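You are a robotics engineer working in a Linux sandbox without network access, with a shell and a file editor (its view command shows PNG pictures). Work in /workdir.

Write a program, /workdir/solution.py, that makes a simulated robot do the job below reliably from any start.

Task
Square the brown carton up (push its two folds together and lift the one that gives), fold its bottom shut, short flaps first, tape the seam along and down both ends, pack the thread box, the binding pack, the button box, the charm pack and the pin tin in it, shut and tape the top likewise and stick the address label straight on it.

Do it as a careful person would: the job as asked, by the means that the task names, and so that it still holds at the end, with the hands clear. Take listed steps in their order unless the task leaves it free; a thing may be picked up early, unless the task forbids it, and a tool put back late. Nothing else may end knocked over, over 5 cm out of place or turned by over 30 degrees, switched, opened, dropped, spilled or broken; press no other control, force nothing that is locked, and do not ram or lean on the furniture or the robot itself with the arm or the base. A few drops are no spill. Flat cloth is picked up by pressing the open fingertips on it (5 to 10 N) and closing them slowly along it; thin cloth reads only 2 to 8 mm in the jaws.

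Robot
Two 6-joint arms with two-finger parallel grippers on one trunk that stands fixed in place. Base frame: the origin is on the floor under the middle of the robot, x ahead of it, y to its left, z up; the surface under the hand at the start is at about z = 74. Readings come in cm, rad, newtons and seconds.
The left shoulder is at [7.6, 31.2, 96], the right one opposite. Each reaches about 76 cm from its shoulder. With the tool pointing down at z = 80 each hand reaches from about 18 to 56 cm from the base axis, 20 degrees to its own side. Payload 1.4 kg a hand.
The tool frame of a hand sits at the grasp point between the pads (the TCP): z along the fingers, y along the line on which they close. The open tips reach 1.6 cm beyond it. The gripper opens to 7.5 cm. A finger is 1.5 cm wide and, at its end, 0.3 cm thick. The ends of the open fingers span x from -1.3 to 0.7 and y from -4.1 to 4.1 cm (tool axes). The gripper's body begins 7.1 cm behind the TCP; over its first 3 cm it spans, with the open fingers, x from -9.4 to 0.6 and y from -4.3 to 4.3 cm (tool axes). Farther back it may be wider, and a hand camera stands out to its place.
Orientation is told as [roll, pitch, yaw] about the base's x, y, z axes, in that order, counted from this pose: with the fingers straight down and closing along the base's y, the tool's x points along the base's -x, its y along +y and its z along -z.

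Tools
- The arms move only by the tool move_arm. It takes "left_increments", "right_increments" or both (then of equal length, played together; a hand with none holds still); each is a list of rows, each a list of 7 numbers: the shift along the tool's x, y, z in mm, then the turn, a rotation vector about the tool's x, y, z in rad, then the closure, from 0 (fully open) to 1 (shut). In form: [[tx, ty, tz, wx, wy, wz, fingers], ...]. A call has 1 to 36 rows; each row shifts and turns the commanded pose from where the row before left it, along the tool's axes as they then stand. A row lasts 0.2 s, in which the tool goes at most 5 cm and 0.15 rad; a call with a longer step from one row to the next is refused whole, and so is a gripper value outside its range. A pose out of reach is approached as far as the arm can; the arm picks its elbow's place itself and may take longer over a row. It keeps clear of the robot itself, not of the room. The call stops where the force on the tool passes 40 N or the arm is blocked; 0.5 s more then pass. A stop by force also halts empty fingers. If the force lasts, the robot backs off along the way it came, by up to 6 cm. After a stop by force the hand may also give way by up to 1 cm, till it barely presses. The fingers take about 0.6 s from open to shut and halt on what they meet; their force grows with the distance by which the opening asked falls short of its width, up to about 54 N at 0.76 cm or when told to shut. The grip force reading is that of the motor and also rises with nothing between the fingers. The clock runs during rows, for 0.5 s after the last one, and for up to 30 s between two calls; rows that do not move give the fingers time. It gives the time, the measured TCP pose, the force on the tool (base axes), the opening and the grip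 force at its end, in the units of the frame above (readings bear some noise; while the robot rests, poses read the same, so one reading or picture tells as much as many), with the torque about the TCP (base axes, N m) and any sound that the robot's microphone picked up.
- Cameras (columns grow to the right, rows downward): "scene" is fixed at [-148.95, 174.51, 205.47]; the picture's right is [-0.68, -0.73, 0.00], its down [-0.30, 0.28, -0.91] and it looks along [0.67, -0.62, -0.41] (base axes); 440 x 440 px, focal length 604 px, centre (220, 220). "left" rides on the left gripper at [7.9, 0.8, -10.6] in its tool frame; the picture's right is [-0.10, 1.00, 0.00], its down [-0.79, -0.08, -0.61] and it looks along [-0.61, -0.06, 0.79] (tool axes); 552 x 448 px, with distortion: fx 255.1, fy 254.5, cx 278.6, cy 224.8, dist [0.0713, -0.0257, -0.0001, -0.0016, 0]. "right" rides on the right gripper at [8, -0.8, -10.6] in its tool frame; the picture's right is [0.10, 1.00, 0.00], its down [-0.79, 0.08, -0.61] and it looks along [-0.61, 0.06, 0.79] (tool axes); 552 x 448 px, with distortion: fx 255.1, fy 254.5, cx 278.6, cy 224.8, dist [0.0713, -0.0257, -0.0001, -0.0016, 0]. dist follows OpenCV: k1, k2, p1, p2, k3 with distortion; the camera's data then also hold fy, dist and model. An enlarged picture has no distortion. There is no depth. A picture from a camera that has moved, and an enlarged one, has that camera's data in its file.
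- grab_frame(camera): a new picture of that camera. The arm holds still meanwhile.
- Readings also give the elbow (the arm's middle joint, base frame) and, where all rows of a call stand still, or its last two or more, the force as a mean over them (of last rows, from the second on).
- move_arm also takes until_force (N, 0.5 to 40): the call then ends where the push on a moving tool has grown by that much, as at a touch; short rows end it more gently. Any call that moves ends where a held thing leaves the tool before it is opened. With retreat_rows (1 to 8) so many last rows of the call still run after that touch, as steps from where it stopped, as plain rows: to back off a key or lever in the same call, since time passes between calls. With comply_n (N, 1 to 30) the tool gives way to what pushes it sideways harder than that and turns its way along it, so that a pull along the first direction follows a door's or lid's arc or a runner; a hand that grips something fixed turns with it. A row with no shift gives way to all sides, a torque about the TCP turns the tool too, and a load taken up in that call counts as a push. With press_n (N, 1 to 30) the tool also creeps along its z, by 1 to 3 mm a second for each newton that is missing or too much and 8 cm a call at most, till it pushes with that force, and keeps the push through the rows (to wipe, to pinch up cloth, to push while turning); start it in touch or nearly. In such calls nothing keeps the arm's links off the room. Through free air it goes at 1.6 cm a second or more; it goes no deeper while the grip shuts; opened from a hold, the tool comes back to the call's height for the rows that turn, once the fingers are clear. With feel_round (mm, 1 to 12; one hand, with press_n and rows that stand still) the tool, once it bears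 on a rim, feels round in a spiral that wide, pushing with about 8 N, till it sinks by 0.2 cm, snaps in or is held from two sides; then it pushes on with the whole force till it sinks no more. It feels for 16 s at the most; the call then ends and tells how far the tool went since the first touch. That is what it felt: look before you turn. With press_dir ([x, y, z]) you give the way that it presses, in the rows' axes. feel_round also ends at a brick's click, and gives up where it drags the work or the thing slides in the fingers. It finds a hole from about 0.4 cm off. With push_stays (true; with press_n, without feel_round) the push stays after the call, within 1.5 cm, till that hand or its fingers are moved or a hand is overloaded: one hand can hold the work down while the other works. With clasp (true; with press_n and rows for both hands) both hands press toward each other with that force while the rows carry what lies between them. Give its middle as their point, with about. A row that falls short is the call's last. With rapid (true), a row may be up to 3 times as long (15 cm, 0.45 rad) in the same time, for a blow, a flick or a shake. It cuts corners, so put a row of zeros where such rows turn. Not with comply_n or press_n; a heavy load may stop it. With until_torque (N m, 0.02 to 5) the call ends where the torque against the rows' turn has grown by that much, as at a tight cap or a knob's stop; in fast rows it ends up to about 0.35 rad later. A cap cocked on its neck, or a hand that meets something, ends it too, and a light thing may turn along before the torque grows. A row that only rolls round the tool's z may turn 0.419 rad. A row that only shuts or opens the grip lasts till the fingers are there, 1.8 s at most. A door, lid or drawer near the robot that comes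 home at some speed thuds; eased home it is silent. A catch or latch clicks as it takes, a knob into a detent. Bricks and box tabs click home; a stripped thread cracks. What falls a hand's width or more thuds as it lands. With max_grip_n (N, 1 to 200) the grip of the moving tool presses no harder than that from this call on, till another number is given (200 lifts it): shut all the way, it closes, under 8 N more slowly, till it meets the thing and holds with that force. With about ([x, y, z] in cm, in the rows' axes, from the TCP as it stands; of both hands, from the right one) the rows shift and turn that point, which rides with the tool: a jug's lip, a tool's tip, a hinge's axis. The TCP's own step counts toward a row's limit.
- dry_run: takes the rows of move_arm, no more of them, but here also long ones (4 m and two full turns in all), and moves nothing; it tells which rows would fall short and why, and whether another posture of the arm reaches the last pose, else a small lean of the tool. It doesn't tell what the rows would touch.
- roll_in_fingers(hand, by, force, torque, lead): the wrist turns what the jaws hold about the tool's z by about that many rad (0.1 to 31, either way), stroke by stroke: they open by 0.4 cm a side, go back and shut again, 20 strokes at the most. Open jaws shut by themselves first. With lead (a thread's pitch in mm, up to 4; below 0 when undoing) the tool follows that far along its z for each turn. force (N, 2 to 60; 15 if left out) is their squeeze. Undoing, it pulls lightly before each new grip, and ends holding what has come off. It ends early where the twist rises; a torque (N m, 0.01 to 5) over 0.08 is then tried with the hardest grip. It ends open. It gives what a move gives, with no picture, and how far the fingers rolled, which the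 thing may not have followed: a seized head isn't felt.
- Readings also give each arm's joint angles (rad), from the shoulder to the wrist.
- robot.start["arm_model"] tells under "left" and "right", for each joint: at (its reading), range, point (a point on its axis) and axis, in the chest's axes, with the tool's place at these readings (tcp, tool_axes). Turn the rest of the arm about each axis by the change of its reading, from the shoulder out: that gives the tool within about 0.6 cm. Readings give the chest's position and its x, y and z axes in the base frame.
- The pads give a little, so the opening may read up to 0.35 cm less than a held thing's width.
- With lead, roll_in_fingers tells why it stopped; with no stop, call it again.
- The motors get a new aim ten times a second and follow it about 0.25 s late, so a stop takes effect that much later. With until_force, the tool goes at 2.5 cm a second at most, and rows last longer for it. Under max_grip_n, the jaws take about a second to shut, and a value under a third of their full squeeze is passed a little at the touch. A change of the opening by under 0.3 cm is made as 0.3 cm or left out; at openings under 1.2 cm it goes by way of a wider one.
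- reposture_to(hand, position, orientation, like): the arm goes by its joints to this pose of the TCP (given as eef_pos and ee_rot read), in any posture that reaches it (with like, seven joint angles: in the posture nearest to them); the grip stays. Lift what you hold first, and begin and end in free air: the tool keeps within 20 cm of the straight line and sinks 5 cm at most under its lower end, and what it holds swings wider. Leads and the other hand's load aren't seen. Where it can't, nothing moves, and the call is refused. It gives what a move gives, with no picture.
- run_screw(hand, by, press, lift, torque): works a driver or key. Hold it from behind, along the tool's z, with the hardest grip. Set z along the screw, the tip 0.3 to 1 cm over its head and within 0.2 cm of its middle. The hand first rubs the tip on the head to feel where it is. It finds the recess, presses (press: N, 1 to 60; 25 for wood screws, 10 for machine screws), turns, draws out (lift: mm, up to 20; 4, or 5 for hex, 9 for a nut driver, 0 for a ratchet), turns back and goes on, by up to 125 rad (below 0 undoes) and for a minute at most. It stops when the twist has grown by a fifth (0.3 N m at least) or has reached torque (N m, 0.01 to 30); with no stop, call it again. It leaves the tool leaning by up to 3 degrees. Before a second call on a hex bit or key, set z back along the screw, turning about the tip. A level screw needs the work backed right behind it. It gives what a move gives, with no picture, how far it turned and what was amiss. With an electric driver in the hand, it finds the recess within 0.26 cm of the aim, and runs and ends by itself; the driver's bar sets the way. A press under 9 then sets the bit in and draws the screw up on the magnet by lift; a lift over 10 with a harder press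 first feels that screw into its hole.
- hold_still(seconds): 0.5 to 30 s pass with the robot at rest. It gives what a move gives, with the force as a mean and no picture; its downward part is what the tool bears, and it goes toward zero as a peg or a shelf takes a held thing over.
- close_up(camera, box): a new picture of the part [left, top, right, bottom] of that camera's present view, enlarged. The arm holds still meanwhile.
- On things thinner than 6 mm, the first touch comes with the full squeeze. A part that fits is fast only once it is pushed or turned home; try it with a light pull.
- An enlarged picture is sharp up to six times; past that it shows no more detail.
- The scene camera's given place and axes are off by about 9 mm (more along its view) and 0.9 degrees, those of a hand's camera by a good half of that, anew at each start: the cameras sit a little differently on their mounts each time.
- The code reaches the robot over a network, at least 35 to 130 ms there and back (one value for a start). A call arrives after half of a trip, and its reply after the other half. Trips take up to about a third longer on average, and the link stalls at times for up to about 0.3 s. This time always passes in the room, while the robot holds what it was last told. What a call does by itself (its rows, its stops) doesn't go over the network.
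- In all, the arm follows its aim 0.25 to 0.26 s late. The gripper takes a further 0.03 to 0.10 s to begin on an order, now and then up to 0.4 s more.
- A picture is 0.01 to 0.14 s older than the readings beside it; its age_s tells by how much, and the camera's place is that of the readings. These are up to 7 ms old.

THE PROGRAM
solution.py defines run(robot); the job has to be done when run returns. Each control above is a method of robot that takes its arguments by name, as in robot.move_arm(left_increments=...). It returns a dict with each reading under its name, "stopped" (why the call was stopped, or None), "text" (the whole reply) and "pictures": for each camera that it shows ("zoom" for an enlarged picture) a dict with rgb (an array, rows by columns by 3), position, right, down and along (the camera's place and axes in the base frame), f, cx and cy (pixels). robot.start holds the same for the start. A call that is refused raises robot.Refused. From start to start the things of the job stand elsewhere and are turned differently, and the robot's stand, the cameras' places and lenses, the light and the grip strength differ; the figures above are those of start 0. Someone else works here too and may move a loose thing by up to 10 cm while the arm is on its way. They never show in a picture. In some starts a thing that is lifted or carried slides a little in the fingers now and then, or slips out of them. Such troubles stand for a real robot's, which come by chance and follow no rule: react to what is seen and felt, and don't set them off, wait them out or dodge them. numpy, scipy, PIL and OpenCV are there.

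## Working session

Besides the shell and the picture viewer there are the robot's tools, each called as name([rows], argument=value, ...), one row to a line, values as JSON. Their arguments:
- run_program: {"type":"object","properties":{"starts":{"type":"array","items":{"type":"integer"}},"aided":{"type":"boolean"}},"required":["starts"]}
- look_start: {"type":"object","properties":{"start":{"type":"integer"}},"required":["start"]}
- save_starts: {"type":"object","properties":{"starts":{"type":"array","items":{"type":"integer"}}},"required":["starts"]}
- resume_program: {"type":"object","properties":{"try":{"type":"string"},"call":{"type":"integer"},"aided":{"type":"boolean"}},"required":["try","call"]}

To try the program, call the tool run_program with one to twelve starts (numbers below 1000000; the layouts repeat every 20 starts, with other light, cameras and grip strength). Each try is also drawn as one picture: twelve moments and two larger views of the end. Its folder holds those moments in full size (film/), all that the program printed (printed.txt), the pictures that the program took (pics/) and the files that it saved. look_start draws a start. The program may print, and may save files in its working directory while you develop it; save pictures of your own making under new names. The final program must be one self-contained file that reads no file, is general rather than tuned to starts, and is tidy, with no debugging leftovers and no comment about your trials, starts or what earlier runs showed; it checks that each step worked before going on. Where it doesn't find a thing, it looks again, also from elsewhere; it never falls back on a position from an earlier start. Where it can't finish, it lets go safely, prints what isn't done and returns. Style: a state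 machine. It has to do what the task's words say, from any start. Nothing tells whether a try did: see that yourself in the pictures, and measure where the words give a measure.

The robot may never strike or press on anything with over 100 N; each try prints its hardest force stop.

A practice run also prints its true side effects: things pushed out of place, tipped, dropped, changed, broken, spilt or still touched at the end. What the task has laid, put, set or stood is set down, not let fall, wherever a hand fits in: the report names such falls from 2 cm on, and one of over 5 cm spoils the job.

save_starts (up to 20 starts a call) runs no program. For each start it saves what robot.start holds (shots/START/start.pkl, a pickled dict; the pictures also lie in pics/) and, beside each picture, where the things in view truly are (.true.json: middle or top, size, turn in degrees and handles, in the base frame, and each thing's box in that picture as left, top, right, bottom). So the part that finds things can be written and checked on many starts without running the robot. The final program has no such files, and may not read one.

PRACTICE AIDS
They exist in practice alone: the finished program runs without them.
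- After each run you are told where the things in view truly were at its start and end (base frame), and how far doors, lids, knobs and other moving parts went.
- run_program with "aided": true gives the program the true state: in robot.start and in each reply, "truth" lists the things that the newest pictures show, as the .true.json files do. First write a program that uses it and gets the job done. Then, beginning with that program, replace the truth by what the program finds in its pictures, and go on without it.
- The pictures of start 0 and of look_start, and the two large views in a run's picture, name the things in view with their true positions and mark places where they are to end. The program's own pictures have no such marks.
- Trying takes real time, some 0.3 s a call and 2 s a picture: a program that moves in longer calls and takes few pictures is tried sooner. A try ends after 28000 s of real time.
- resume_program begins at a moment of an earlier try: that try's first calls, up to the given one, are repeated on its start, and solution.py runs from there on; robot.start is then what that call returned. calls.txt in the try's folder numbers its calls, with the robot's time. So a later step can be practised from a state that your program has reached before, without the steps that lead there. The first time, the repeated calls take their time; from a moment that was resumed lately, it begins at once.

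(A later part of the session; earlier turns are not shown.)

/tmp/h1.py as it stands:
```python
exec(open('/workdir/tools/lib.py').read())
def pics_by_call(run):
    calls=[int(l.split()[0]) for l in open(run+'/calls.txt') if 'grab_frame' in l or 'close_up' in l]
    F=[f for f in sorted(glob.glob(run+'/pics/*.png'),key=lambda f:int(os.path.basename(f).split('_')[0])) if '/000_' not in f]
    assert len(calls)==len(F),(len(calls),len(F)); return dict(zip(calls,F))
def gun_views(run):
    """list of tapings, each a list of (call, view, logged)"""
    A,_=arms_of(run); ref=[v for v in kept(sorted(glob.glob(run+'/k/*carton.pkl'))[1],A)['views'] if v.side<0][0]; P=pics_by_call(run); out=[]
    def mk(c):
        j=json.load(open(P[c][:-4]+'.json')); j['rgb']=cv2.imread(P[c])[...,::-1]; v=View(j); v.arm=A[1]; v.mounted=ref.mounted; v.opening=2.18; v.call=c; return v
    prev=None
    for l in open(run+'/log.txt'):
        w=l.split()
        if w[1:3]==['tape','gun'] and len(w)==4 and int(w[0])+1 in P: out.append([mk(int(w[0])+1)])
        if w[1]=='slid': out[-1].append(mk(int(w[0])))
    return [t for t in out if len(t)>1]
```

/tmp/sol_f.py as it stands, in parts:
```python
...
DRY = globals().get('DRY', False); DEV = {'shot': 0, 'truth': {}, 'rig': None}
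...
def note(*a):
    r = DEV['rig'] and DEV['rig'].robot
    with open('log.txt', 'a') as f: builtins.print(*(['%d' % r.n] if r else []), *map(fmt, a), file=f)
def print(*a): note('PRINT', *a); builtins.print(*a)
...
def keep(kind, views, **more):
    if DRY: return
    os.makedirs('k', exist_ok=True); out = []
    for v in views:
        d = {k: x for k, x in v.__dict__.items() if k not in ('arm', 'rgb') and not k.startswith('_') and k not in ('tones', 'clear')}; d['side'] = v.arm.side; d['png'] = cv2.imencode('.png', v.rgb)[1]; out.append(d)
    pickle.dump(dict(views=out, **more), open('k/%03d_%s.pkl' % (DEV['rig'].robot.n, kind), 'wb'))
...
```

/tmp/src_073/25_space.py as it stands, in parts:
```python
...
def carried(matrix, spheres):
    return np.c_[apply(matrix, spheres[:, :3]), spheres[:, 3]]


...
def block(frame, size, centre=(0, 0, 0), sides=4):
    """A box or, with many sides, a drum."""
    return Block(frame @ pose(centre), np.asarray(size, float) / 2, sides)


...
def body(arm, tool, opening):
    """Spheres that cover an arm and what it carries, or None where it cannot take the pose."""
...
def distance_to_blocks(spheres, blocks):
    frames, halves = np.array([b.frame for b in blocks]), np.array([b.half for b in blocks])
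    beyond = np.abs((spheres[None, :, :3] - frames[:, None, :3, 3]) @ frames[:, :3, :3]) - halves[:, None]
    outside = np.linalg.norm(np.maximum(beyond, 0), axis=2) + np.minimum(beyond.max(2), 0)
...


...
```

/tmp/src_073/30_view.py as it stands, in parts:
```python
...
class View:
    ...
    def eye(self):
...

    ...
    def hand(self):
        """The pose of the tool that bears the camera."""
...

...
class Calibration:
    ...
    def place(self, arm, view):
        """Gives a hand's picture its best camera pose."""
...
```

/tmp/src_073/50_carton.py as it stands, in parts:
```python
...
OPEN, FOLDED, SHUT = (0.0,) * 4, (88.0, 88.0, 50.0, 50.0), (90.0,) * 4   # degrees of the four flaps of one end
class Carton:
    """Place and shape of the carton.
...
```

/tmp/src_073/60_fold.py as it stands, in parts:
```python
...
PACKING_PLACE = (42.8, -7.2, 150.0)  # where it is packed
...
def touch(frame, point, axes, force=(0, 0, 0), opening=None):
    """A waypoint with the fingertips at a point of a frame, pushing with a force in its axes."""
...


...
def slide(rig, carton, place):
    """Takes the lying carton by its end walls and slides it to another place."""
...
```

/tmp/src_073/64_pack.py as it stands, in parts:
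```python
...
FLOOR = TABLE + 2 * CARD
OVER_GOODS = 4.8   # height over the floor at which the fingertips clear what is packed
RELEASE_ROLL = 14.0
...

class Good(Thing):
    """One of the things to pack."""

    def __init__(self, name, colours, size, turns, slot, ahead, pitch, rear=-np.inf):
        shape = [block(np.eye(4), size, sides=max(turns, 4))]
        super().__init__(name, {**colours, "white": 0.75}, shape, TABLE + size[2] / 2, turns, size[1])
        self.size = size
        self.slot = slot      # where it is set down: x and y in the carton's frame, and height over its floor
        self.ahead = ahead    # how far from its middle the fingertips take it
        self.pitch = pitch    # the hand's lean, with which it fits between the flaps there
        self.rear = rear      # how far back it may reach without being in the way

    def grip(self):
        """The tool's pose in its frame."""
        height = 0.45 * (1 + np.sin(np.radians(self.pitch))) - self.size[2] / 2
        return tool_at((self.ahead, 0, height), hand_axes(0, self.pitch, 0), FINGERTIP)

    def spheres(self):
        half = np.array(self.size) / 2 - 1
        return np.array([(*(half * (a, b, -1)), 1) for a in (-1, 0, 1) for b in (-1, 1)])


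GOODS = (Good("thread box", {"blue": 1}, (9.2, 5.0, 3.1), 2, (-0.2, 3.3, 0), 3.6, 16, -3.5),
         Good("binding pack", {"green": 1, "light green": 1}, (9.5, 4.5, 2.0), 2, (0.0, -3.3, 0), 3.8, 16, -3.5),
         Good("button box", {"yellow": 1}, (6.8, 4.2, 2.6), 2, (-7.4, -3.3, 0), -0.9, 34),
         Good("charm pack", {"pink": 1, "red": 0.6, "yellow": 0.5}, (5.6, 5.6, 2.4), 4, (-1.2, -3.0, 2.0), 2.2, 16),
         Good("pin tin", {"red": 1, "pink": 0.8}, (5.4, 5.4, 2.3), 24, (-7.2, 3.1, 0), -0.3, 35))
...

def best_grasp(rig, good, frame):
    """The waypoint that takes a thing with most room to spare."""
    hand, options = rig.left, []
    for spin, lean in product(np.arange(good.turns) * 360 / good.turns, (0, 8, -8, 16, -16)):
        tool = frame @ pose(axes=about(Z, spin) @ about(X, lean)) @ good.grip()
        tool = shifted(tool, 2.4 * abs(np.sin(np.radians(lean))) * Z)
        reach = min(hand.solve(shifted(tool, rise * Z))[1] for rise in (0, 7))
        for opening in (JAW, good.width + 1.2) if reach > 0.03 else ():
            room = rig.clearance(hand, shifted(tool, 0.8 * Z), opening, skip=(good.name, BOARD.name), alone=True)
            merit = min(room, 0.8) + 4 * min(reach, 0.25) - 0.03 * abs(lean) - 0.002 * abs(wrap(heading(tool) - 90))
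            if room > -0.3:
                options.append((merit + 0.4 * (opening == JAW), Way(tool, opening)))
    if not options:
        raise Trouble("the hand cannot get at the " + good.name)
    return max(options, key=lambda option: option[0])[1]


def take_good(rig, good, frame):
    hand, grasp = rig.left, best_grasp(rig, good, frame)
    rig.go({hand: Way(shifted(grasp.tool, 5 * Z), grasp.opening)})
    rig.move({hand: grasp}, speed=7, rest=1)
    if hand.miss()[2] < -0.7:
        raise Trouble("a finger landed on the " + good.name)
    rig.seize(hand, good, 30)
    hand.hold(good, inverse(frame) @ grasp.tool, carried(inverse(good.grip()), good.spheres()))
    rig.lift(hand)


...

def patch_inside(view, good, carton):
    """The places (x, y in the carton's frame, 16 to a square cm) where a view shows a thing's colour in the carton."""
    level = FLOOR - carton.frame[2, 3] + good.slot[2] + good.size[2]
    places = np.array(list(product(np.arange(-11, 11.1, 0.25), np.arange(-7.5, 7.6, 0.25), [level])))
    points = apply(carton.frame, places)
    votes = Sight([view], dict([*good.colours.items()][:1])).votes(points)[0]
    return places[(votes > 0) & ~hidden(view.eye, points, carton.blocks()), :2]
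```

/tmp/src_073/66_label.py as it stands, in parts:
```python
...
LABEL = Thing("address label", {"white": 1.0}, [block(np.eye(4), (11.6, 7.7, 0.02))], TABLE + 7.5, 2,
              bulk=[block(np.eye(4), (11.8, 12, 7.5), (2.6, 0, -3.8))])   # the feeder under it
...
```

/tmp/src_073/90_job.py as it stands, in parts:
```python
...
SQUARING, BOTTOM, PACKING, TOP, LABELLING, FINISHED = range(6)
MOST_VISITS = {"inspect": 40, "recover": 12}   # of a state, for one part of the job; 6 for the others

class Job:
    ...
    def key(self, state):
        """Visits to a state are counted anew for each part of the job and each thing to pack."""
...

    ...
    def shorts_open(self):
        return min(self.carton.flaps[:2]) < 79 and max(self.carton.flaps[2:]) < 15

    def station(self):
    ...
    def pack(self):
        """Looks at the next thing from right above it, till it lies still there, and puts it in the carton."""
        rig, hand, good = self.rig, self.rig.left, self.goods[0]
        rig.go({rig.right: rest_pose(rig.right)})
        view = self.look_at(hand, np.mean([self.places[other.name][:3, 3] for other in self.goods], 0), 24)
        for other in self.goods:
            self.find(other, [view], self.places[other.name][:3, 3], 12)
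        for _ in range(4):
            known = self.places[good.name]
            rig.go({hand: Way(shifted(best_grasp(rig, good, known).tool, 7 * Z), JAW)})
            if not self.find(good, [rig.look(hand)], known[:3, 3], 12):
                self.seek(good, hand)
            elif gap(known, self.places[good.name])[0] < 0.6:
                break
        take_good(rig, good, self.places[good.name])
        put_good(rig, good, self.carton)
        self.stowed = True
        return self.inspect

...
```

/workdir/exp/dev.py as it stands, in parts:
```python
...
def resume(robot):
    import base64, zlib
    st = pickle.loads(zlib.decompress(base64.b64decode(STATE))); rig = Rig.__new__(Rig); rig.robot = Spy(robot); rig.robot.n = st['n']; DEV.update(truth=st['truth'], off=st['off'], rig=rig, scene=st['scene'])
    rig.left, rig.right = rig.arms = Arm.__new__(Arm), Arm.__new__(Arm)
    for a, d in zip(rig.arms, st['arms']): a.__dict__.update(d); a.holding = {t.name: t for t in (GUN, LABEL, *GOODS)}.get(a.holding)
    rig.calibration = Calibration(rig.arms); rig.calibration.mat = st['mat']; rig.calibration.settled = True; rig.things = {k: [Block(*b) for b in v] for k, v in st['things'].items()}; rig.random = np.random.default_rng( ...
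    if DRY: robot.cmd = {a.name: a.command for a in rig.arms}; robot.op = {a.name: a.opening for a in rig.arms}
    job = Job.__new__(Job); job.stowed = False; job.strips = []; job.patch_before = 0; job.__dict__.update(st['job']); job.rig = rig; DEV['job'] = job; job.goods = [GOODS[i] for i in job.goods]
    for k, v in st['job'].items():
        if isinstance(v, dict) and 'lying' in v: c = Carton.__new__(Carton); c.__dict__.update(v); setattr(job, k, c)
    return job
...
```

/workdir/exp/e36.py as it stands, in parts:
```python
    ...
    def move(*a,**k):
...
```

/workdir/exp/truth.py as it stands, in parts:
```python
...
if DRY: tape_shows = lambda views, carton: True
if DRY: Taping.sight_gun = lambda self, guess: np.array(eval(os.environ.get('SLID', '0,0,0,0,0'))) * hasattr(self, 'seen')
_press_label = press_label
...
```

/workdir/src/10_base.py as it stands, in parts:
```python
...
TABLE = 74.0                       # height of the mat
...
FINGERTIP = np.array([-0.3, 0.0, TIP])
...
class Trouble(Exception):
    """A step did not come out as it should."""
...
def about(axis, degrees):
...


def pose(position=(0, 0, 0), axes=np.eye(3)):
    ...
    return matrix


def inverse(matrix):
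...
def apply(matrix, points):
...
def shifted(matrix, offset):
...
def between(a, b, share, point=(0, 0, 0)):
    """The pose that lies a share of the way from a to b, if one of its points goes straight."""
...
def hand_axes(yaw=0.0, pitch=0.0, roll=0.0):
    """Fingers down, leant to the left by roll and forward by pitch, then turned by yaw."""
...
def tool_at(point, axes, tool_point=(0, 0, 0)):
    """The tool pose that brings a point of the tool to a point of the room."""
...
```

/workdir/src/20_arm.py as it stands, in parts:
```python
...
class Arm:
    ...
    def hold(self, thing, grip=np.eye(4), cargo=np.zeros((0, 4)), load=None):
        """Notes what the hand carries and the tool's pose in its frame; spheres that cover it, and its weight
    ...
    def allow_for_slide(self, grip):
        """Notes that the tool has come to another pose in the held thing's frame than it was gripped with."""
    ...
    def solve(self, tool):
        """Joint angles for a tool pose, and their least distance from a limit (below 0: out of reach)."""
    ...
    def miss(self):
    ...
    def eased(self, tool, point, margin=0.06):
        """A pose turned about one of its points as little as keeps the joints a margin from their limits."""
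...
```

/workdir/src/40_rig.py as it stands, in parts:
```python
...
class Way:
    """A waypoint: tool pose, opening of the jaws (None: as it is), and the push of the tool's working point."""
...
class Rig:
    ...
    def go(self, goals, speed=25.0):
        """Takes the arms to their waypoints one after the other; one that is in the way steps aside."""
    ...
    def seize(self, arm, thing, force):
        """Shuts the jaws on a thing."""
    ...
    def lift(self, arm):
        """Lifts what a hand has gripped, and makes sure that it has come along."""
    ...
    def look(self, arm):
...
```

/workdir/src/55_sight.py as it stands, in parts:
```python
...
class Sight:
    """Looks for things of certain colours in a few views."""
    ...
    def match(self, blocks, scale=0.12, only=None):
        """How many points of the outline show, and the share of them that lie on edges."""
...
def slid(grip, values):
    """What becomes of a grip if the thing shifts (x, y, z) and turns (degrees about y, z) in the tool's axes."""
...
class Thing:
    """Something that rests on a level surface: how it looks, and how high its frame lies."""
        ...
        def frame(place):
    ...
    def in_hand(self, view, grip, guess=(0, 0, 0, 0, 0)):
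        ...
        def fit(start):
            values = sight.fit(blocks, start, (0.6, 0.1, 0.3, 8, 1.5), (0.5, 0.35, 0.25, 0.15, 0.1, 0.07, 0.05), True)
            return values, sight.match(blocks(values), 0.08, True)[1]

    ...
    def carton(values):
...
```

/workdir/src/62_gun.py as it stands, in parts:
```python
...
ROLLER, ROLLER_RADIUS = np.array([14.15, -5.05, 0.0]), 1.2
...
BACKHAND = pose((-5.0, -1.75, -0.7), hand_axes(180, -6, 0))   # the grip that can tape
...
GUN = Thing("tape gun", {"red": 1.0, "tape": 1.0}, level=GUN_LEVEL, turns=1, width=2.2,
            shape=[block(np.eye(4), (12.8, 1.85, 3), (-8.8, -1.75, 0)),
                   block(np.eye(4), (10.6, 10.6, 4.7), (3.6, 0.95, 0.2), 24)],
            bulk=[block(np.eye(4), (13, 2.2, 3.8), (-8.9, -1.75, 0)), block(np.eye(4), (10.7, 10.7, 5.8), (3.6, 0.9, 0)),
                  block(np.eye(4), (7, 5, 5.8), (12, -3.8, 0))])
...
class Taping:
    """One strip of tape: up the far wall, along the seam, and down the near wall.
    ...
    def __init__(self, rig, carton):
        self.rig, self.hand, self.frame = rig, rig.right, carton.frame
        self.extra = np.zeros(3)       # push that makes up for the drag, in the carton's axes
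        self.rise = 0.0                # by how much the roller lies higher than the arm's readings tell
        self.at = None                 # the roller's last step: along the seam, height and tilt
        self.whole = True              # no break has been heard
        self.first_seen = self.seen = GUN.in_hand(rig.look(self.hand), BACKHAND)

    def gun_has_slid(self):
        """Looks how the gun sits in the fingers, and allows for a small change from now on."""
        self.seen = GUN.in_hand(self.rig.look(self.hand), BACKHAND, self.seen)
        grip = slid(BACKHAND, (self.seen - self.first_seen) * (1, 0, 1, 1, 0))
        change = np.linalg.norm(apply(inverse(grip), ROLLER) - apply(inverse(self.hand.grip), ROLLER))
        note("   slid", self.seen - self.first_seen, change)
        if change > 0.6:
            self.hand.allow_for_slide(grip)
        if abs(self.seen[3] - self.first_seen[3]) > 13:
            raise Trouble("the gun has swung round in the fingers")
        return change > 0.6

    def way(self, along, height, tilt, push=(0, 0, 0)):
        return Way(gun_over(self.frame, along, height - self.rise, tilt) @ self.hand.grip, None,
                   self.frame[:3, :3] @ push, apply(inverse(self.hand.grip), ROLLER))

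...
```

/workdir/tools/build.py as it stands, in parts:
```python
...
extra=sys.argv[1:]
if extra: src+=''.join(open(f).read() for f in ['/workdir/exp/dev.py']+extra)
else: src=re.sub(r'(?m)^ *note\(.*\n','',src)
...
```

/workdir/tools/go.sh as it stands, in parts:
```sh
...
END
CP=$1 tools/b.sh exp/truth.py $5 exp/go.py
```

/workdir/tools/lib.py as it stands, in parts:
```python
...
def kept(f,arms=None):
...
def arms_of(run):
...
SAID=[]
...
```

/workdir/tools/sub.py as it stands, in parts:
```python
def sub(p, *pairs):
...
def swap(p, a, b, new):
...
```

```bash
cd /workdir; cat > /tmp/t2.py <<'E'
exec(open('/tmp/h1.py').read())
def in_hand(self, view, grip, guess, sp):
    def blocks(values): return self.blocks(view.hand() @ inverse(slid(grip, values)))
    def fit(start):
        values = sight.fit(blocks, start, sp, (0.5, 0.35, 0.25, 0.15, 0.1, 0.07, 0.05), True)
        return values, sight.match(blocks(values), 0.08, True)[1]
    sight = Sight([view], self.colours); values, share = fit(guess)
    others = [fit((0, 0, 0.7, degrees, 0)) for degrees in range(-70, 71, 10)] if share < 0.7 else []
    return max([(values, share + 0.12)] + others, key=lambda fitted: fitted[1])
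TT=[(r,T) for r in sorted(glob.glob('runs/073_start*')) for T in gun_views(r)]
for sp in [[(0.6,0.1,0.05,8,1.5),(0.6,0.1,0.12,8,1.5)],[(0.3,0.1,0.05,8,1.5),(0.6,0.1,0.2,8,1.5)]][int(sys.argv[1])]:
  out=[]
  for r,T in TT:
    first=seen=in_hand(GUN,T[0],BACKHAND,np.zeros(5),sp)[0]; R=[]; m=[]
    for v in T[1:]:
        seen,q=in_hand(GUN,v,BACKHAND,seen,sp); m.append(q-.12); g=slid(BACKHAND,(seen-first)*(1,0,1,1,0)); R.append([seen[3]-first[3],np.linalg.norm(apply(inverse(g),ROLLER)-apply(inverse(BACKHAND),ROLLER))])
    R=np.array(R); out.append('%s:%.2f/%.2f'%(r[-2:],R[:,1].max(),min(m)))
    if R[:,1].max()>1.5: out.append(str(R[:,0].round().astype(int)))
  print(sp,*out)
E
(python3 /tmp/t2.py 0 > /tmp/o0 & python3 /tmp/t2.py 1 > /tmp/o1; wait; cat /tmp/o0 /tmp/o1); grep " roll (" runs/073_start40/log.txt | head -5 | cut -c1-120;  grep " slid (" runs/073_start40/log.txt | head -5
```

```text
(0.3, 0.1, 0.05, 8, 1.5) 30:0.27/0.79 30:0.23/0.78 31:0.24/0.76 31:0.26/0.75 32:10.48/0.69 [-28 -28 -28 -29 -29 -28 -28 -28 -28 -28 -27 -24 -19 -17 -16 -16 -16 -16 -16 -16 -16 -16] 32:0.23/0.77 33:0.18/0.81 33:0.10/0.77 34:0.10/0.75 34:0.27/0.70 35:0.16/0.73 35:0.26/0.78 36:0.31/0.73 36:0.35/0.73 37:0.29/0.77 38:0.39/0.78 38:0.99/0.81 39:0.54/0.75 39:0.60/0.72 40:1.66/0.87 [-4 -4 -4 -4 -4 -4 -4 -4 -4 -4 -4 -4 -5 -5 -5 -5 -5 -5 -6 -6 -6 -6] 40:0.32/0.75 41:0.46/0.79 41:0.18/0.81
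(0.6, 0.1, 0.2, 8, 1.5) 30:0.30/0.77 30:0.24/0.78 31:0.54/0.75 31:0.23/0.75 32:10.50/0.71 [-28 -27 -27 -28 -28 -28 -28 -28 -28 -24 -20 -18 -17 -15 -15 -14 -14 -13 -12 -12 -12 -12] 32:0.34/0.76 33:0.94/0.77 33:0.15/0.77 34:0.13/0.76 34:0.28/0.68 35:0.12/0.75 35:0.52/0.76 36:0.91/0.74 36:0.64/0.76 37:0.22/0.77 38:0.37/0.81 38:0.72/0.78 39:0.85/0.75 39:0.34/0.75 40:1.81/0.87 [-4 -5 -5 -5 -5 -5 -5 -5 -5 -5 -5 -6 -6 -6 -7 -7 -6 -6 -7 -7 -7 -7] 40:0.88/0.77 41:1.07/0.81 41:0.13/0.81
206 roll (-13.05 1.45 96) (-12.99 -0.15 1.69) (-0.04 0.29 1.46) 2.17 (83.98 0.43) rip
208 roll (-13.05 2.95 96) (-12.9 -0.08 2.94) (-0.08 0.53 1.56) 2.17 (83.73 0.31)
210 roll (-13.05 4.25 96) (-12.71 -0.01 4.35) (-0.07 0.51 1.49) 2.17 (83.29 0.13) rip
212 roll (-13.05 4.55 96) (-12.81 -0 5.19) (-0.04 0.23 1.02) 2.17 (83.72 0.42)
214 roll (-13.05 6.65 95) (-12.94 -0.17 6.68) (-0.12 0.57 0.65) 2.17 (85.23 0.45)
202    slid (-0.09 -0.09 0.13 4.68 -0.02) 1.44
205    slid (-0.14 -0.07 0.19 5.14 0.67) 0.11
207    slid (-0.1 -0.06 0.2 5.12 0.77) 0.08
209    slid (-0.11 -0.05 0.24 5.19 0.79) 0.07
211    slid (-0.14 -0.08 0.23 5.13 0.65) 0.08
```

```bash
cd /workdir; cat > /tmp/e1.py <<'E'
exec(open('/workdir/tools/sub.py').read())
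sub('src/55_sight.py',("(0.6, 0.1, 0.3, 8, 1.5)","(0.4, 0.1, 0.08, 8, 1.5)"))
swap('src/62_gun.py','    def gun_has_slid','    def way(self','''    def gun_has_slid(self):
        """Looks how the gun sits in the fingers, and allows for a small change from now on."""
        seen = GUN.in_hand(self.rig.look(self.hand), BACKHAND, self.first_seen + self.slide)
        self.slide = (seen - self.first_seen) * (1, 0, 0, 1, 0)
        grip = slid(BACKHAND, self.slide)
        change = np.linalg.norm(apply(inverse(grip), ROLLER) - apply(inverse(self.hand.grip), ROLLER))
        note("   slid", seen - self.first_seen, change)
        if change > 0.6:
            self.hand.allow_for_slide(grip)
        if abs(self.slide[3]) > 13:
            raise Trouble("the gun has swung round in the fingers")
        return change > 0.6

''')
sub('src/62_gun.py',("        self.first_seen = self.seen = GUN.in_hand(rig.look(self.hand), BACKHAND)","        self.first_seen, self.slide = GUN.in_hand(rig.look(self.hand), BACKHAND), np.zeros(5)"))
E
python3 /tmp/e1.py; cat > /tmp/t2.py <<'E'
exec(open('/tmp/h1.py').read())
out=[]
for r in (sorted(glob.glob('runs/073_start*'))+sorted(glob.glob('runs/068_start*'))+['runs/069_start26','runs/069_start14'])[int(sys.argv[1])::2]:
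  try: TT=gun_views(r)
  except Exception as e: out.append(r+' skip'); continue
  for T in TT:
    first=GUN.in_hand(T[0],BACKHAND); sl=np.zeros(5); R=[]; m=[SAID[3]]
    for v in T[1:]:
        sl=(GUN.in_hand(v,BACKHAND,first+sl)-first)*(1,0,0,1,0); m.append(SAID[3]); g=slid(BACKHAND,sl); R.append([sl[3],np.linalg.norm(apply(inverse(g),ROLLER)-apply(inverse(BACKHAND),ROLLER))])
    R=np.array(R); out.append('%s:%.2f/%.2f'%(r[-2:],R[:,1].max(),min(m)))
    if R[:,1].max()>.9: out.append(str(R[:,0].round().astype(int)))
print(*out)
if sys.argv[1]=='0':
  A,_=arms_of('runs/073_start32'); g=GOODS[1]
  for f in sorted(glob.glob('runs/074_start32/k/*_m.pkl'))[:4]: print(g.in_hand(kept(f,A)['views'][0],g.grip()),SAID[2:])
E
(python3 /tmp/t2.py 0 > /tmp/o0 & python3 /tmp/t2.py 1 > /tmp/o1; wait; cat /tmp/o0 /tmp/o1)
```

```text
30:0.20/0.81 30:0.15/0.82 32:10.68/0.30 [-28 -30 -30 -31 -32 -32 -31 -31 -31 -31 -30 -29 -29 -31 -32 -32 -32 -32 -32 -32 -32 -31] 32:0.24/0.80 34:0.24/0.80 34:0.27/0.74 36:0.80/0.77 36:0.73/0.77 38:0.36/0.79 38:1.02/0.80 [-3 -3 -3 -3 -3 -3 -3 -3 -2 -2 -2 -2 -2 -2 -2 -2 -2 -2 -2 -2 -2 -2] 40:1.42/0.81 [-4 -4 -4 -4 -4 -4 -4 -4 -4 -4 -3 -3 -4 -4 -4 -4 -4 -4 -4 -4 -4 -4] 40:0.23/0.77 runs/068_start26 skip 14:0.22/0.68 14:1.08/0.75 [-1  0  0  0  0  0  0  0  0  0  0  0  0  0  0 -3 -3 -3 -3 -3 -3 -3]
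[-0.22 -0.01  0.09 -5.43  0.84] [array([-0.22, -0.01,  0.09, -5.43,  0.84]), np.float64(0.7615337886062323)]
[  0.24  -0.14   0.73 -43.97  -2.15] [array([-0.22,  0.02,  0.08, -1.98,  0.06]), np.float64(0.4672159382275173), array([  0.24,  -0.14,   0.73, -43.97,  -2.15]), np.float64(0.8776578152179718)]
[  0.22  -0.03   0.76 -43.09  -1.68] [array([ -0.32,  -0.19,   0.02, -10.43,  -1.37]), np.float64(0.34747247168650996), array([  0.22,  -0.03,   0.76, -43.09,  -1.68]), np.float64(0.89726393699646)]
[  0.26  -0.03   0.14 -10.04  -0.27] [array([  0.26,  -0.03,   0.14, -10.04,  -0.27]), np.float64(0.7838446452932538)]
31:0.33/0.78 31:0.21/0.81 33:0.16/0.81 33:0.17/0.80 35:0.21/0.80 35:0.26/0.80 37:0.24/0.77 39:0.68/0.76 39:0.49/0.74 41:0.32/0.80 41:0.14/0.78 26:0.16/0.78
```

```bash
cd /workdir; cat > /tmp/e1.py <<'E'
exec(open('/workdir/tools/sub.py').read())
swap('src/64_pack.py','class Good(Thing)','def best_grasp','''def pitch_at(along):
    """The lean with which the hand fits between the short flaps while its fingertips are low down at a place."""
    return np.interp(along, (-8.2, -7.2, -6.45, -5.2, -3.75), (42, 37, 33, 25, 16))


class Good(Thing):
    """One of the things to pack."""

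    def __init__(self, name, colours, size, turns, slot, ahead, rear=-np.inf):
        shape = [block(np.eye(4), size, sides=max(turns, 4))]
        super().__init__(name, {**colours, "white": 0.75}, shape, TABLE + size[2] / 2, turns, size[1])
        self.size = size
        self.slot = slot      # where it is set down: x and y in the carton's frame, and height over its floor
        self.ahead = ahead    # how far from its middle the fingertips take it
        self.rear = rear      # how far back it may reach without being in the way
        pitch = pitch_at(slot[0] - ahead)
        self.tips = 0.45 * (1 + np.sin(np.radians(pitch)))   # height of the fingertips over its foot
        self.grip = tool_at((ahead, 0, self.tips - size[2] / 2), hand_axes(0, pitch, 0), FINGERTIP)
        self.spheres = np.array([(*((np.array(size) / 2 - 1) * (a, b, -1)), 1) for a in (-1, 0, 1) for b in (-1, 1)])


GOODS = (Good("thread box", {"blue": 1}, (9.2, 5.0, 3.1), 2, (-0.2, 3.4, 0), 3.6, -3.5),
         Good("binding pack", {"green": 1, "light green": 1}, (9.5, 4.5, 2.0), 2, (0.0, -3.3, 0), 3.8, -3.5),
         Good("button box", {"yellow": 1}, (6.8, 4.2, 2.6), 2, (-7.4, -3.4, 0), -0.9),
         Good("charm pack", {"pink": 1, "red": 0.6, "yellow": 0.5}, (5.6, 5.6, 2.4), 4, (-1.2, -3.1, 2.0), 2.2),
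         Good("pin tin", {"red": 1, "pink": 0.8}, (5.4, 5.4, 2.3), 24, (-7.2, 3.2, 0), -0.3))
INSIDE_LOOK = pose((3.4, 1.2, 12), hand_axes(220, 8, -10))   # in the carton's frame
ENTRY = ((22, 40, -5, 0), (18.5, 34, -5.3, 0), (12.5, 28, -6, 0), (10, 27, -5.9, 0), (7.5, 27, -5.5, 0.3))


''')
sub('src/64_pack.py',("about(X, lean)) @ good.grip()","about(X, lean)) @ good.grip"))
swap('src/64_pack.py','def take_good','def patch_inside','''def take_good(rig, good, grasp):
    hand = rig.left
    rig.go({hand: Way(shifted(grasp.tool, 5 * Z), grasp.opening)})
    rig.move({hand: grasp}, speed=7, rest=1)
    if hand.miss()[2] < -0.7:
        raise Trouble("a finger landed on the " + good.name)
    rig.seize(hand, good, 30)
    hand.hold(good, good.grip, carried(inverse(good.grip), good.spheres))
    rig.lift(hand)


def within(carton, good, height, pitch, along, aside, opening=None):
    """A waypoint with the fingertips so high over the carton's floor, and a share of the way aside to a thing's slot."""
    axes = carton.frame[:3, :3] @ about(X, RELEASE_ROLL * np.sign(good.slot[1]) * aside) @ hand_axes(180, pitch, 0)
    return touch(carton.frame, (along, aside * good.slot[1], FLOOR - carton.frame[2, 3] + height), axes, opening=opening)


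def crossing(carton, good):
    """Tool poses beside the carton and over it, so high that a thing clears the flaps even if it swings down."""
    rise = max(good.size[0] / 2 + abs(good.ahead) - 2.5, 0)
    over = within(carton, good, ENTRY[0][0] + rise, ENTRY[0][1] + 2 * rise, *ENTRY[0][2:]).tool
    return [shifted(over, -15 * carton.frame[:3, 1]), over]


def draw_out(rig, carton, good):
    """Lifts the left hand clear of the goods, and threads it out from there."""
    hand = rig.left
    height = apply(hand.goal, FINGERTIP)[2] - FLOOR
    ways = [within(carton, good, *step, None if hand.holding or step is ENTRY[-1] else 3.5)
            for step in ENTRY[::-1] if step[0] > height + 0.5]
    ways += crossing(carton, good)[::-1] if hand.holding else []
    rig.move({hand: [shifted(hand.goal, max(OVER_GOODS - height, 0) * Z)] + ways}, speed=10, spin=25, max_grip_n=30)


def put_good(rig, good, carton):
    """Threads a thing in between the flaps and, unless it has swung down in the fingers, sets it in its slot.

    A long one first touches down short of the edge of the inner flap, which turns it level if it droops a little.
    """
    def low(rise, back):
        along = good.slot[0] - good.ahead - back
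        rests = good.slot[2] + good.tips + good.width / 2 * np.sin(np.radians(RELEASE_ROLL))
        return within(carton, good, rests + rise, pitch_at(along), along, 1)

    hand, entry = rig.left, [within(carton, good, *step) for step in ENTRY]
    beside, over = crossing(carton, good)
    rig.go({hand: beside})
    rig.move({hand: [over] + entry[:3]}, speed=12, spin=30)
    slide = good.in_hand(rig.look(hand), good.grip)
    if abs(slide[3]) > 25:
        hand.allow_for_slide(slid(good.grip, slide))
        raise Trouble("the %s has swung down in the fingers" % good.name)
    steps = ((3.6, 1.6), (0.9, 1.6), (1.5, 0), (0, 0)) if good.ahead > 3 else ((3.6 - good.slot[2], 0), (0, 0))
    rig.move({hand: entry[3:] + [low(*steps[0])]}, speed=8, spin=25, rest=1)
    rig.move({hand: [low(*step) for step in steps[1:]]}, speed=4, spin=25, rest=2, max_grip_n=10)
    note("down", hand.miss(), hand.opening)
    hand.hold(None)
    rig.grip({hand: good.width + 0.9})
    draw_out(rig, carton, good)


def shove_good(rig, good, carton):
    """Pushes a long thing on from behind, which makes room for a short one."""
    def behind(rise, along, aside=1.0):
        return within(carton, good, good.size[2] - 1.2 + rise, pitch_at(along), along, aside)

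    hand, entry = rig.left, [within(carton, good, *step, 2) for step in ENTRY]
    rig.go({hand: entry[0]})
    rig.move({hand: entry[1:] + [behind(2.8, -6, 0.9), behind(2.4, -8, 0.9)]}, speed=8, spin=25, rest=1)
    rig.move({hand: behind(0, -8)}, speed=5)
    rig.move({hand: [behind(0, -6), behind(0, -3.8)]}, speed=4, rest=1)
    draw_out(rig, carton, good)


''')
sub('src/90_job.py',
("""        take_good(rig, good, self.places[good.name])
""","""        grasp = best_grasp(rig, good, self.places[good.name])
        self.places[good.name] = grasp.tool @ inverse(good.grip)
        take_good(rig, good, grasp)
"""),
('MOST_VISITS = {"inspect": 40, "recover": 12}   #','MOST_VISITS = {"inspect": 40, "recover": 12, "pack": 10}   #'),
("""        return min(self.carton.flaps[:2]) < 79 and max(self.carton.flaps[2:]) < 15
""","""        \"\"\"Whether the short flaps would jam the long ones; after some tries the long ones are folded all the same.\"\"\"
        least = 79 if self.visits[self.key(self.fold_short)] < 3 else 60
        return min(self.carton.flaps[:2]) < least and max(self.carton.flaps[2:]) < 15
"""))
sub('exp/truth.py',("if DRY: Taping.sight_gun = lambda self, guess: np.array(eval(os.environ.get('SLID', '0,0,0,0,0'))) * hasattr(self, 'seen')",
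'''_in_hand = Thing.in_hand
def in_hand(self, view, grip, *guess):
    if DRY:
        DEV['looks'] = DEV.get('looks', 0) + 1
        return np.array(eval(os.environ.get('SLID', '0,0,0,0,0')), float) * (self.name in os.environ.get('WHO', '') and (self is not GUN or len(guess)) and DEV.setdefault('n' + self.name, DEV['looks']) == DEV['looks'])
    global note; keepnote = note; said = []; note = lambda *a: said.extend(a)
    try: x = _in_hand(self, view, grip, *guess)
    finally: note = keepnote
    if self is not GUN or len(said) > 4:
        t = view.truth.get(self.name); F = view.hand() @ inverse(slid(grip, x)); keep('held', [view], name=self.name)
        note(*said, *(('| err', F[:3, 3] - t['centre'] - DEV['off'], np.degrees(np.arccos(F[2, 2])) - t['tilt']) if t else ()))
    return x
Thing.in_hand = in_hand'''))
E
python3 /tmp/e1.py; sed -i 's/g\.grip()/g.grip/' exp/e36.py; N=30 tools/b.sh exp/truth.py; for w in "binding pack" "thread box" "charm pack" "tape gun"; do echo $w; WHO="$w" SLID=0,0,0.7,$([ "$w" = "tape gun" ] && echo -28 || echo -50),0 N=0 tools/b.sh exp/truth.py; grep -c WARN /tmp/dry.txt; done
```

```text
WARN [('square', 2161), ('square_up', 1322)] {'left pin tin': 0.1}
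WARN [('square', 2161), ('square_up', 1325)] {'left pin tin': 0.1}
WARN [('square', 2161), ('square_up', 1326)] {'left pin tin': 0.1}
WARN [('press_label', 2488), ('press_label', 1908)] {'left eased6': 0.6}
WARN [('press_label', 1910), ('lift_off', 1252)] {'left eased6': 0.6}
dry ok, t=1171
binding pack
Trouble in pack: the binding pack has swung down in the fingers.
dry ok, t=1220
7
thread box
Trouble in pack: the thread box has swung down in the fingers.
dry ok, t=1221
7
charm pack
Trouble in pack: the charm pack has swung down in the fingers.
dry ok, t=1217
7
tape gun
Trouble in tape: the gun has swung round in the fingers.
dry ok, t=1237
5
```

```bash
cd /workdir; cat > /tmp/t4.py <<'E'
exec(open('/workdir/tools/lib.py').read())
A,_=arms_of('runs/073_start32'); L=A[0]; c=Carton(PACKING_PLACE,False,under=SHUT); B=c.blocks()[:8]
for g in GOODS:
    def low(rise, back):
        along = g.slot[0] - g.ahead - back
        rests = g.slot[2] + g.tips + g.width / 2 * np.sin(np.radians(RELEASE_ROLL))
        return within(c, g, rests + rise, pitch_at(along), along, 1).tool
    steps = ((3.6, 1.6), (0.9, 1.6), (1.5, 0), (0, 0)) if g.ahead > 3 else ((3.6 - g.slot[2], 0), (0, 0))
    W=crossing(c,g)+[within(c,g,*s).tool for s in ENTRY]+[low(*s) for s in steps]
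    for d in (0,-45,-70):
        L.hold(g,g.grip,carried(inverse(g.grip),g.spheres)); L.allow_for_slide(slid(g.grip,np.array([0,0,.7*(d!=0),d,0])))
        print(g.name,d,[round(min(distance_to_blocks(body(L,L.eased(between(a,b,s,FINGERTIP),FINGERTIP),g.width),B) for s in np.linspace(0,1,6)),1).item() for a,b in zip(W,W[1:])][:4 if d else 99], [round(L.solve(w)[1],2).item() for w in W] if not d else '', apply(inverse(c.frame)@W[-1]@inverse(g.grip),(0,0,0)) if not d else '')
E
python3 /tmp/t4.py
```

```text
thread box 0 [5.3, 5.8, 5.1, 2.0, 1.1, 0.7, 0.7, 0.7, 0.6, 0.7] [0.84, 0.69, 0.5, 0.34, 0.18, 0.24, 0.41, 0.51, 0.54, 0.17, 0.2] [-0.2   3.16 -2.45]
thread box -45 [2.2, 5.5, 5.0, 2.0]  
thread box -70 [2.5, 4.2, 4.8, 2.0]  
binding pack 0 [5.3, 6.0, 5.1, 2.0, 1.1, 0.7, 0.7, 0.7, 0.3, 0.3] [0.85, 0.7, 0.5, 0.34, 0.18, 0.24, 0.36, 0.35, 0.4, -0.22, -0.17] [-0.   -3.2  -3.04]
binding pack -45 [2.2, 5.7, 5.0, 2.0]  
binding pack -70 [2.5, 4.0, 4.7, 2.0]  
button box 0 [5.2, 5.3, 2.3, 1.2, 1.1, 0.7, 0.7, 0.7] [0.73, 0.57, 0.5, 0.34, 0.18, 0.24, 0.36, 0.58, 0.62] [-7.4  -3.25 -2.78]
button box -45 [4.1, 6.7, 4.0, 1.4]  
button box -70 [4.1, 6.4, 5.0, 2.0]  
charm pack 0 [4.3, 5.9, 5.0, 2.0, 1.1, 0.7, -0.1, -0.1] [0.75, 0.59, 0.5, 0.34, 0.18, 0.24, 0.36, -0.27, -0.19] [-1.2  -2.95 -0.72]
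charm pack -45 [2.2, 5.2, 5.0, 2.0]  
charm pack -70 [2.2, 5.1, 5.0, 2.0]  
pin tin 0 [4.0, 5.9, 3.4, 2.0, 1.1, 0.7, 0.7, 1.0] [0.69, 0.52, 0.5, 0.34, 0.18, 0.24, 0.41, 0.73, 0.76] [-7.2   3.09 -2.78]
pin tin -45 [3.0, 6.2, 4.0, 2.0]  
pin tin -70 [2.9, 6.2, 4.9, 2.0]  
```

```bash
cd /workdir; sed -i 's/(-0.2, 3.4, 0)/(-0.2, 3.5, 0)/; s/(0.0, -3.3, 0)/(0.0, -3.4, 0)/' src/64_pack.py; python3 - <<'E'
exec(open('/workdir/tools/sub.py').read())
sub('exp/dev.py',("a.holding = {t.name: t for t in (GUN, LABEL, *GOODS)}.get(a.holding)","a.holding = {t.name: t for t in (GUN, LABEL, *GOODS)}.get(a.holding); a.gripped = d.get('gripped', a.grip)"))
E
N=3 tools/go.sh 073_start32:403 pack 3
```

```text
dry ok, t=202
```

resume_program(try="073_start32", call=403, aided=true)

```text
start 32: the program ran to its end; ended at 996 s after 109 calls; force stops 0; side effects: none; picture: runs/075_start32/film.png
truly, at the start (base frame, cm): thread box middle [56.0, 25.0, 76.1], turned -90.0 degrees; brown carton inside top [35.0, -8.5, 82.3], turned -90.0 degrees; binding pack middle [47.0, 25.0, 75.6], turned -90.0 degrees; button box middle [38.0, 26.0, 75.9], turned -90.0 degrees; charm pack middle [53.0, 14.3, 75.8], turned -90.0 degrees; pin tin middle [41.0, 14.5, 75.7], turned -90.0 degrees; address label middle [59.9, -31.0, 81.5], turned -90.0 degrees; brown carton front bottom flap middle [30.4, -8.5, 74.2], turned to 0.0 degrees (shut 90.0, open 0.0); brown carton left bottom flap middle [30.8, -5.0, 74.8], turned to 0.0 degrees (shut 90.0, open 0.0); brown carton back bottom flap middle [30.4, -24.5, 75.1], turned to 0.0 degrees (shut 90.0, open 0.0); brown carton left wall middle [39.5, -5.0, 74.8], turned to 2.0 degrees (shut 90.0, open 0.0); brown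 carton back wall middle [39.5, -24.5, 75.1], turned to 178.0 degrees (shut 90.0, open 0.0); brown carton right bottom flap middle [30.8, -28.0, 74.5], turned to -0.0 degrees (shut 90.0, open 0.0); brown carton right wall middle [39.5, -28.0, 74.5], turned to 2.0 degrees (shut 90.0, open 0.0); brown carton front top flap middle [48.6, -8.5, 74.2], turned to 0.0 degrees (shut 90.0, open 0.0); brown carton left top flap middle [48.2, -5.0, 74.8], turned to 0.0 degrees (shut 90.0, open 0.0)
truly, at the end (base frame, cm): brown carton middle [47.8, -0.2, 79.2], turned -30.0 degrees; binding pack middle [43.4, -2.6, 75.7], turned -35.0 degrees; button box middle [51.7, -7.9, 76.0], turned -30.0 degrees; charm pack middle [46.3, -4.5, 77.7], turned -30.0 degrees; pin tin middle [48.3, -14.4, 75.9], turned -30.0 degrees; address label middle [59.9, -31.0, 81.5], turned -90.0 degrees; brown carton left top flap middle [33.5, -1.4, 88.0], turned to -0.0 degrees (shut 90.0, open 0.0); brown carton back top flap middle [39.5, -14.3, 88.4], turned to 0.9 degrees (shut 90.0, open 0.0); brown carton front top flap middle [47.8, -0.2, 88.4], turned to -0.8 degrees (shut 90.0, open 0.0); brown carton left wall middle [33.5, -1.4, 79.2], turned to 90.7 degrees (shut 90.0, open 0.0); brown carton back wall middle [39.4, -14.3, 79.2], turned to 89.3 degrees (shut 90.0, open 0.0); brown carton right top flap middle [53.8, -13.1, 88.0], turned to 0.0 degrees (shut 90.0, open 0.0); brown carton back bottom flap middle [41.5, -10.8, 74.2], turned to 90.2 degrees (shut 90.0, open 0.0); brown carton right wall middle [53.7, -13.1, 79.2], turned to 90.7 degrees (shut 90.0, open 0.0); order board middle [47.0, 20.5, 74.3], turned -90.0 degrees; brown carton right bottom flap middle [50.3, -11.0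, 74.6], turned to 90.0 degrees (shut 90.0, open 0.0)
truly, parts that move: brown carton front bottom flap turns from 90 (shut) to 0 (open) degrees: 0 at the start, 0 to 90.3 on the way, 90.2 at the end; brown carton left bottom flap turns from 90 (shut) to 0 (open) degrees: 0 at the start, 0 to 90 on the way, 90 at the end; brown carton back bottom flap turns from 90 (shut) to 0 (open) degrees: 0 at the start, 0 to 90.2 on the way, 90.2 at the end; brown carton left wall turns from 90 (shut) to 0 (open) degrees: 2 at the start, 2 to 90.7 on the way, 90.7 at the end; brown carton back wall turns from 90 (shut) to 0 (open) degrees: 178 at the start, 89.3 to 178 on the way, 89.3 at the end; brown carton right bottom flap turns from 90 (shut) to 0 (open) degrees: -0 at the start, -0 to 90 on the way, 90 at the end; brown carton right wall turns from 90 (shut) to 0 (open) degrees: 2 at the start, 2 to 90.7 on the way, 90.7 at the end; brown carton front top flap turns from 90 (shut) to 0 (open) degrees: 0 at the start, -0.8 to 0 on the way, -0.8 at the end
```

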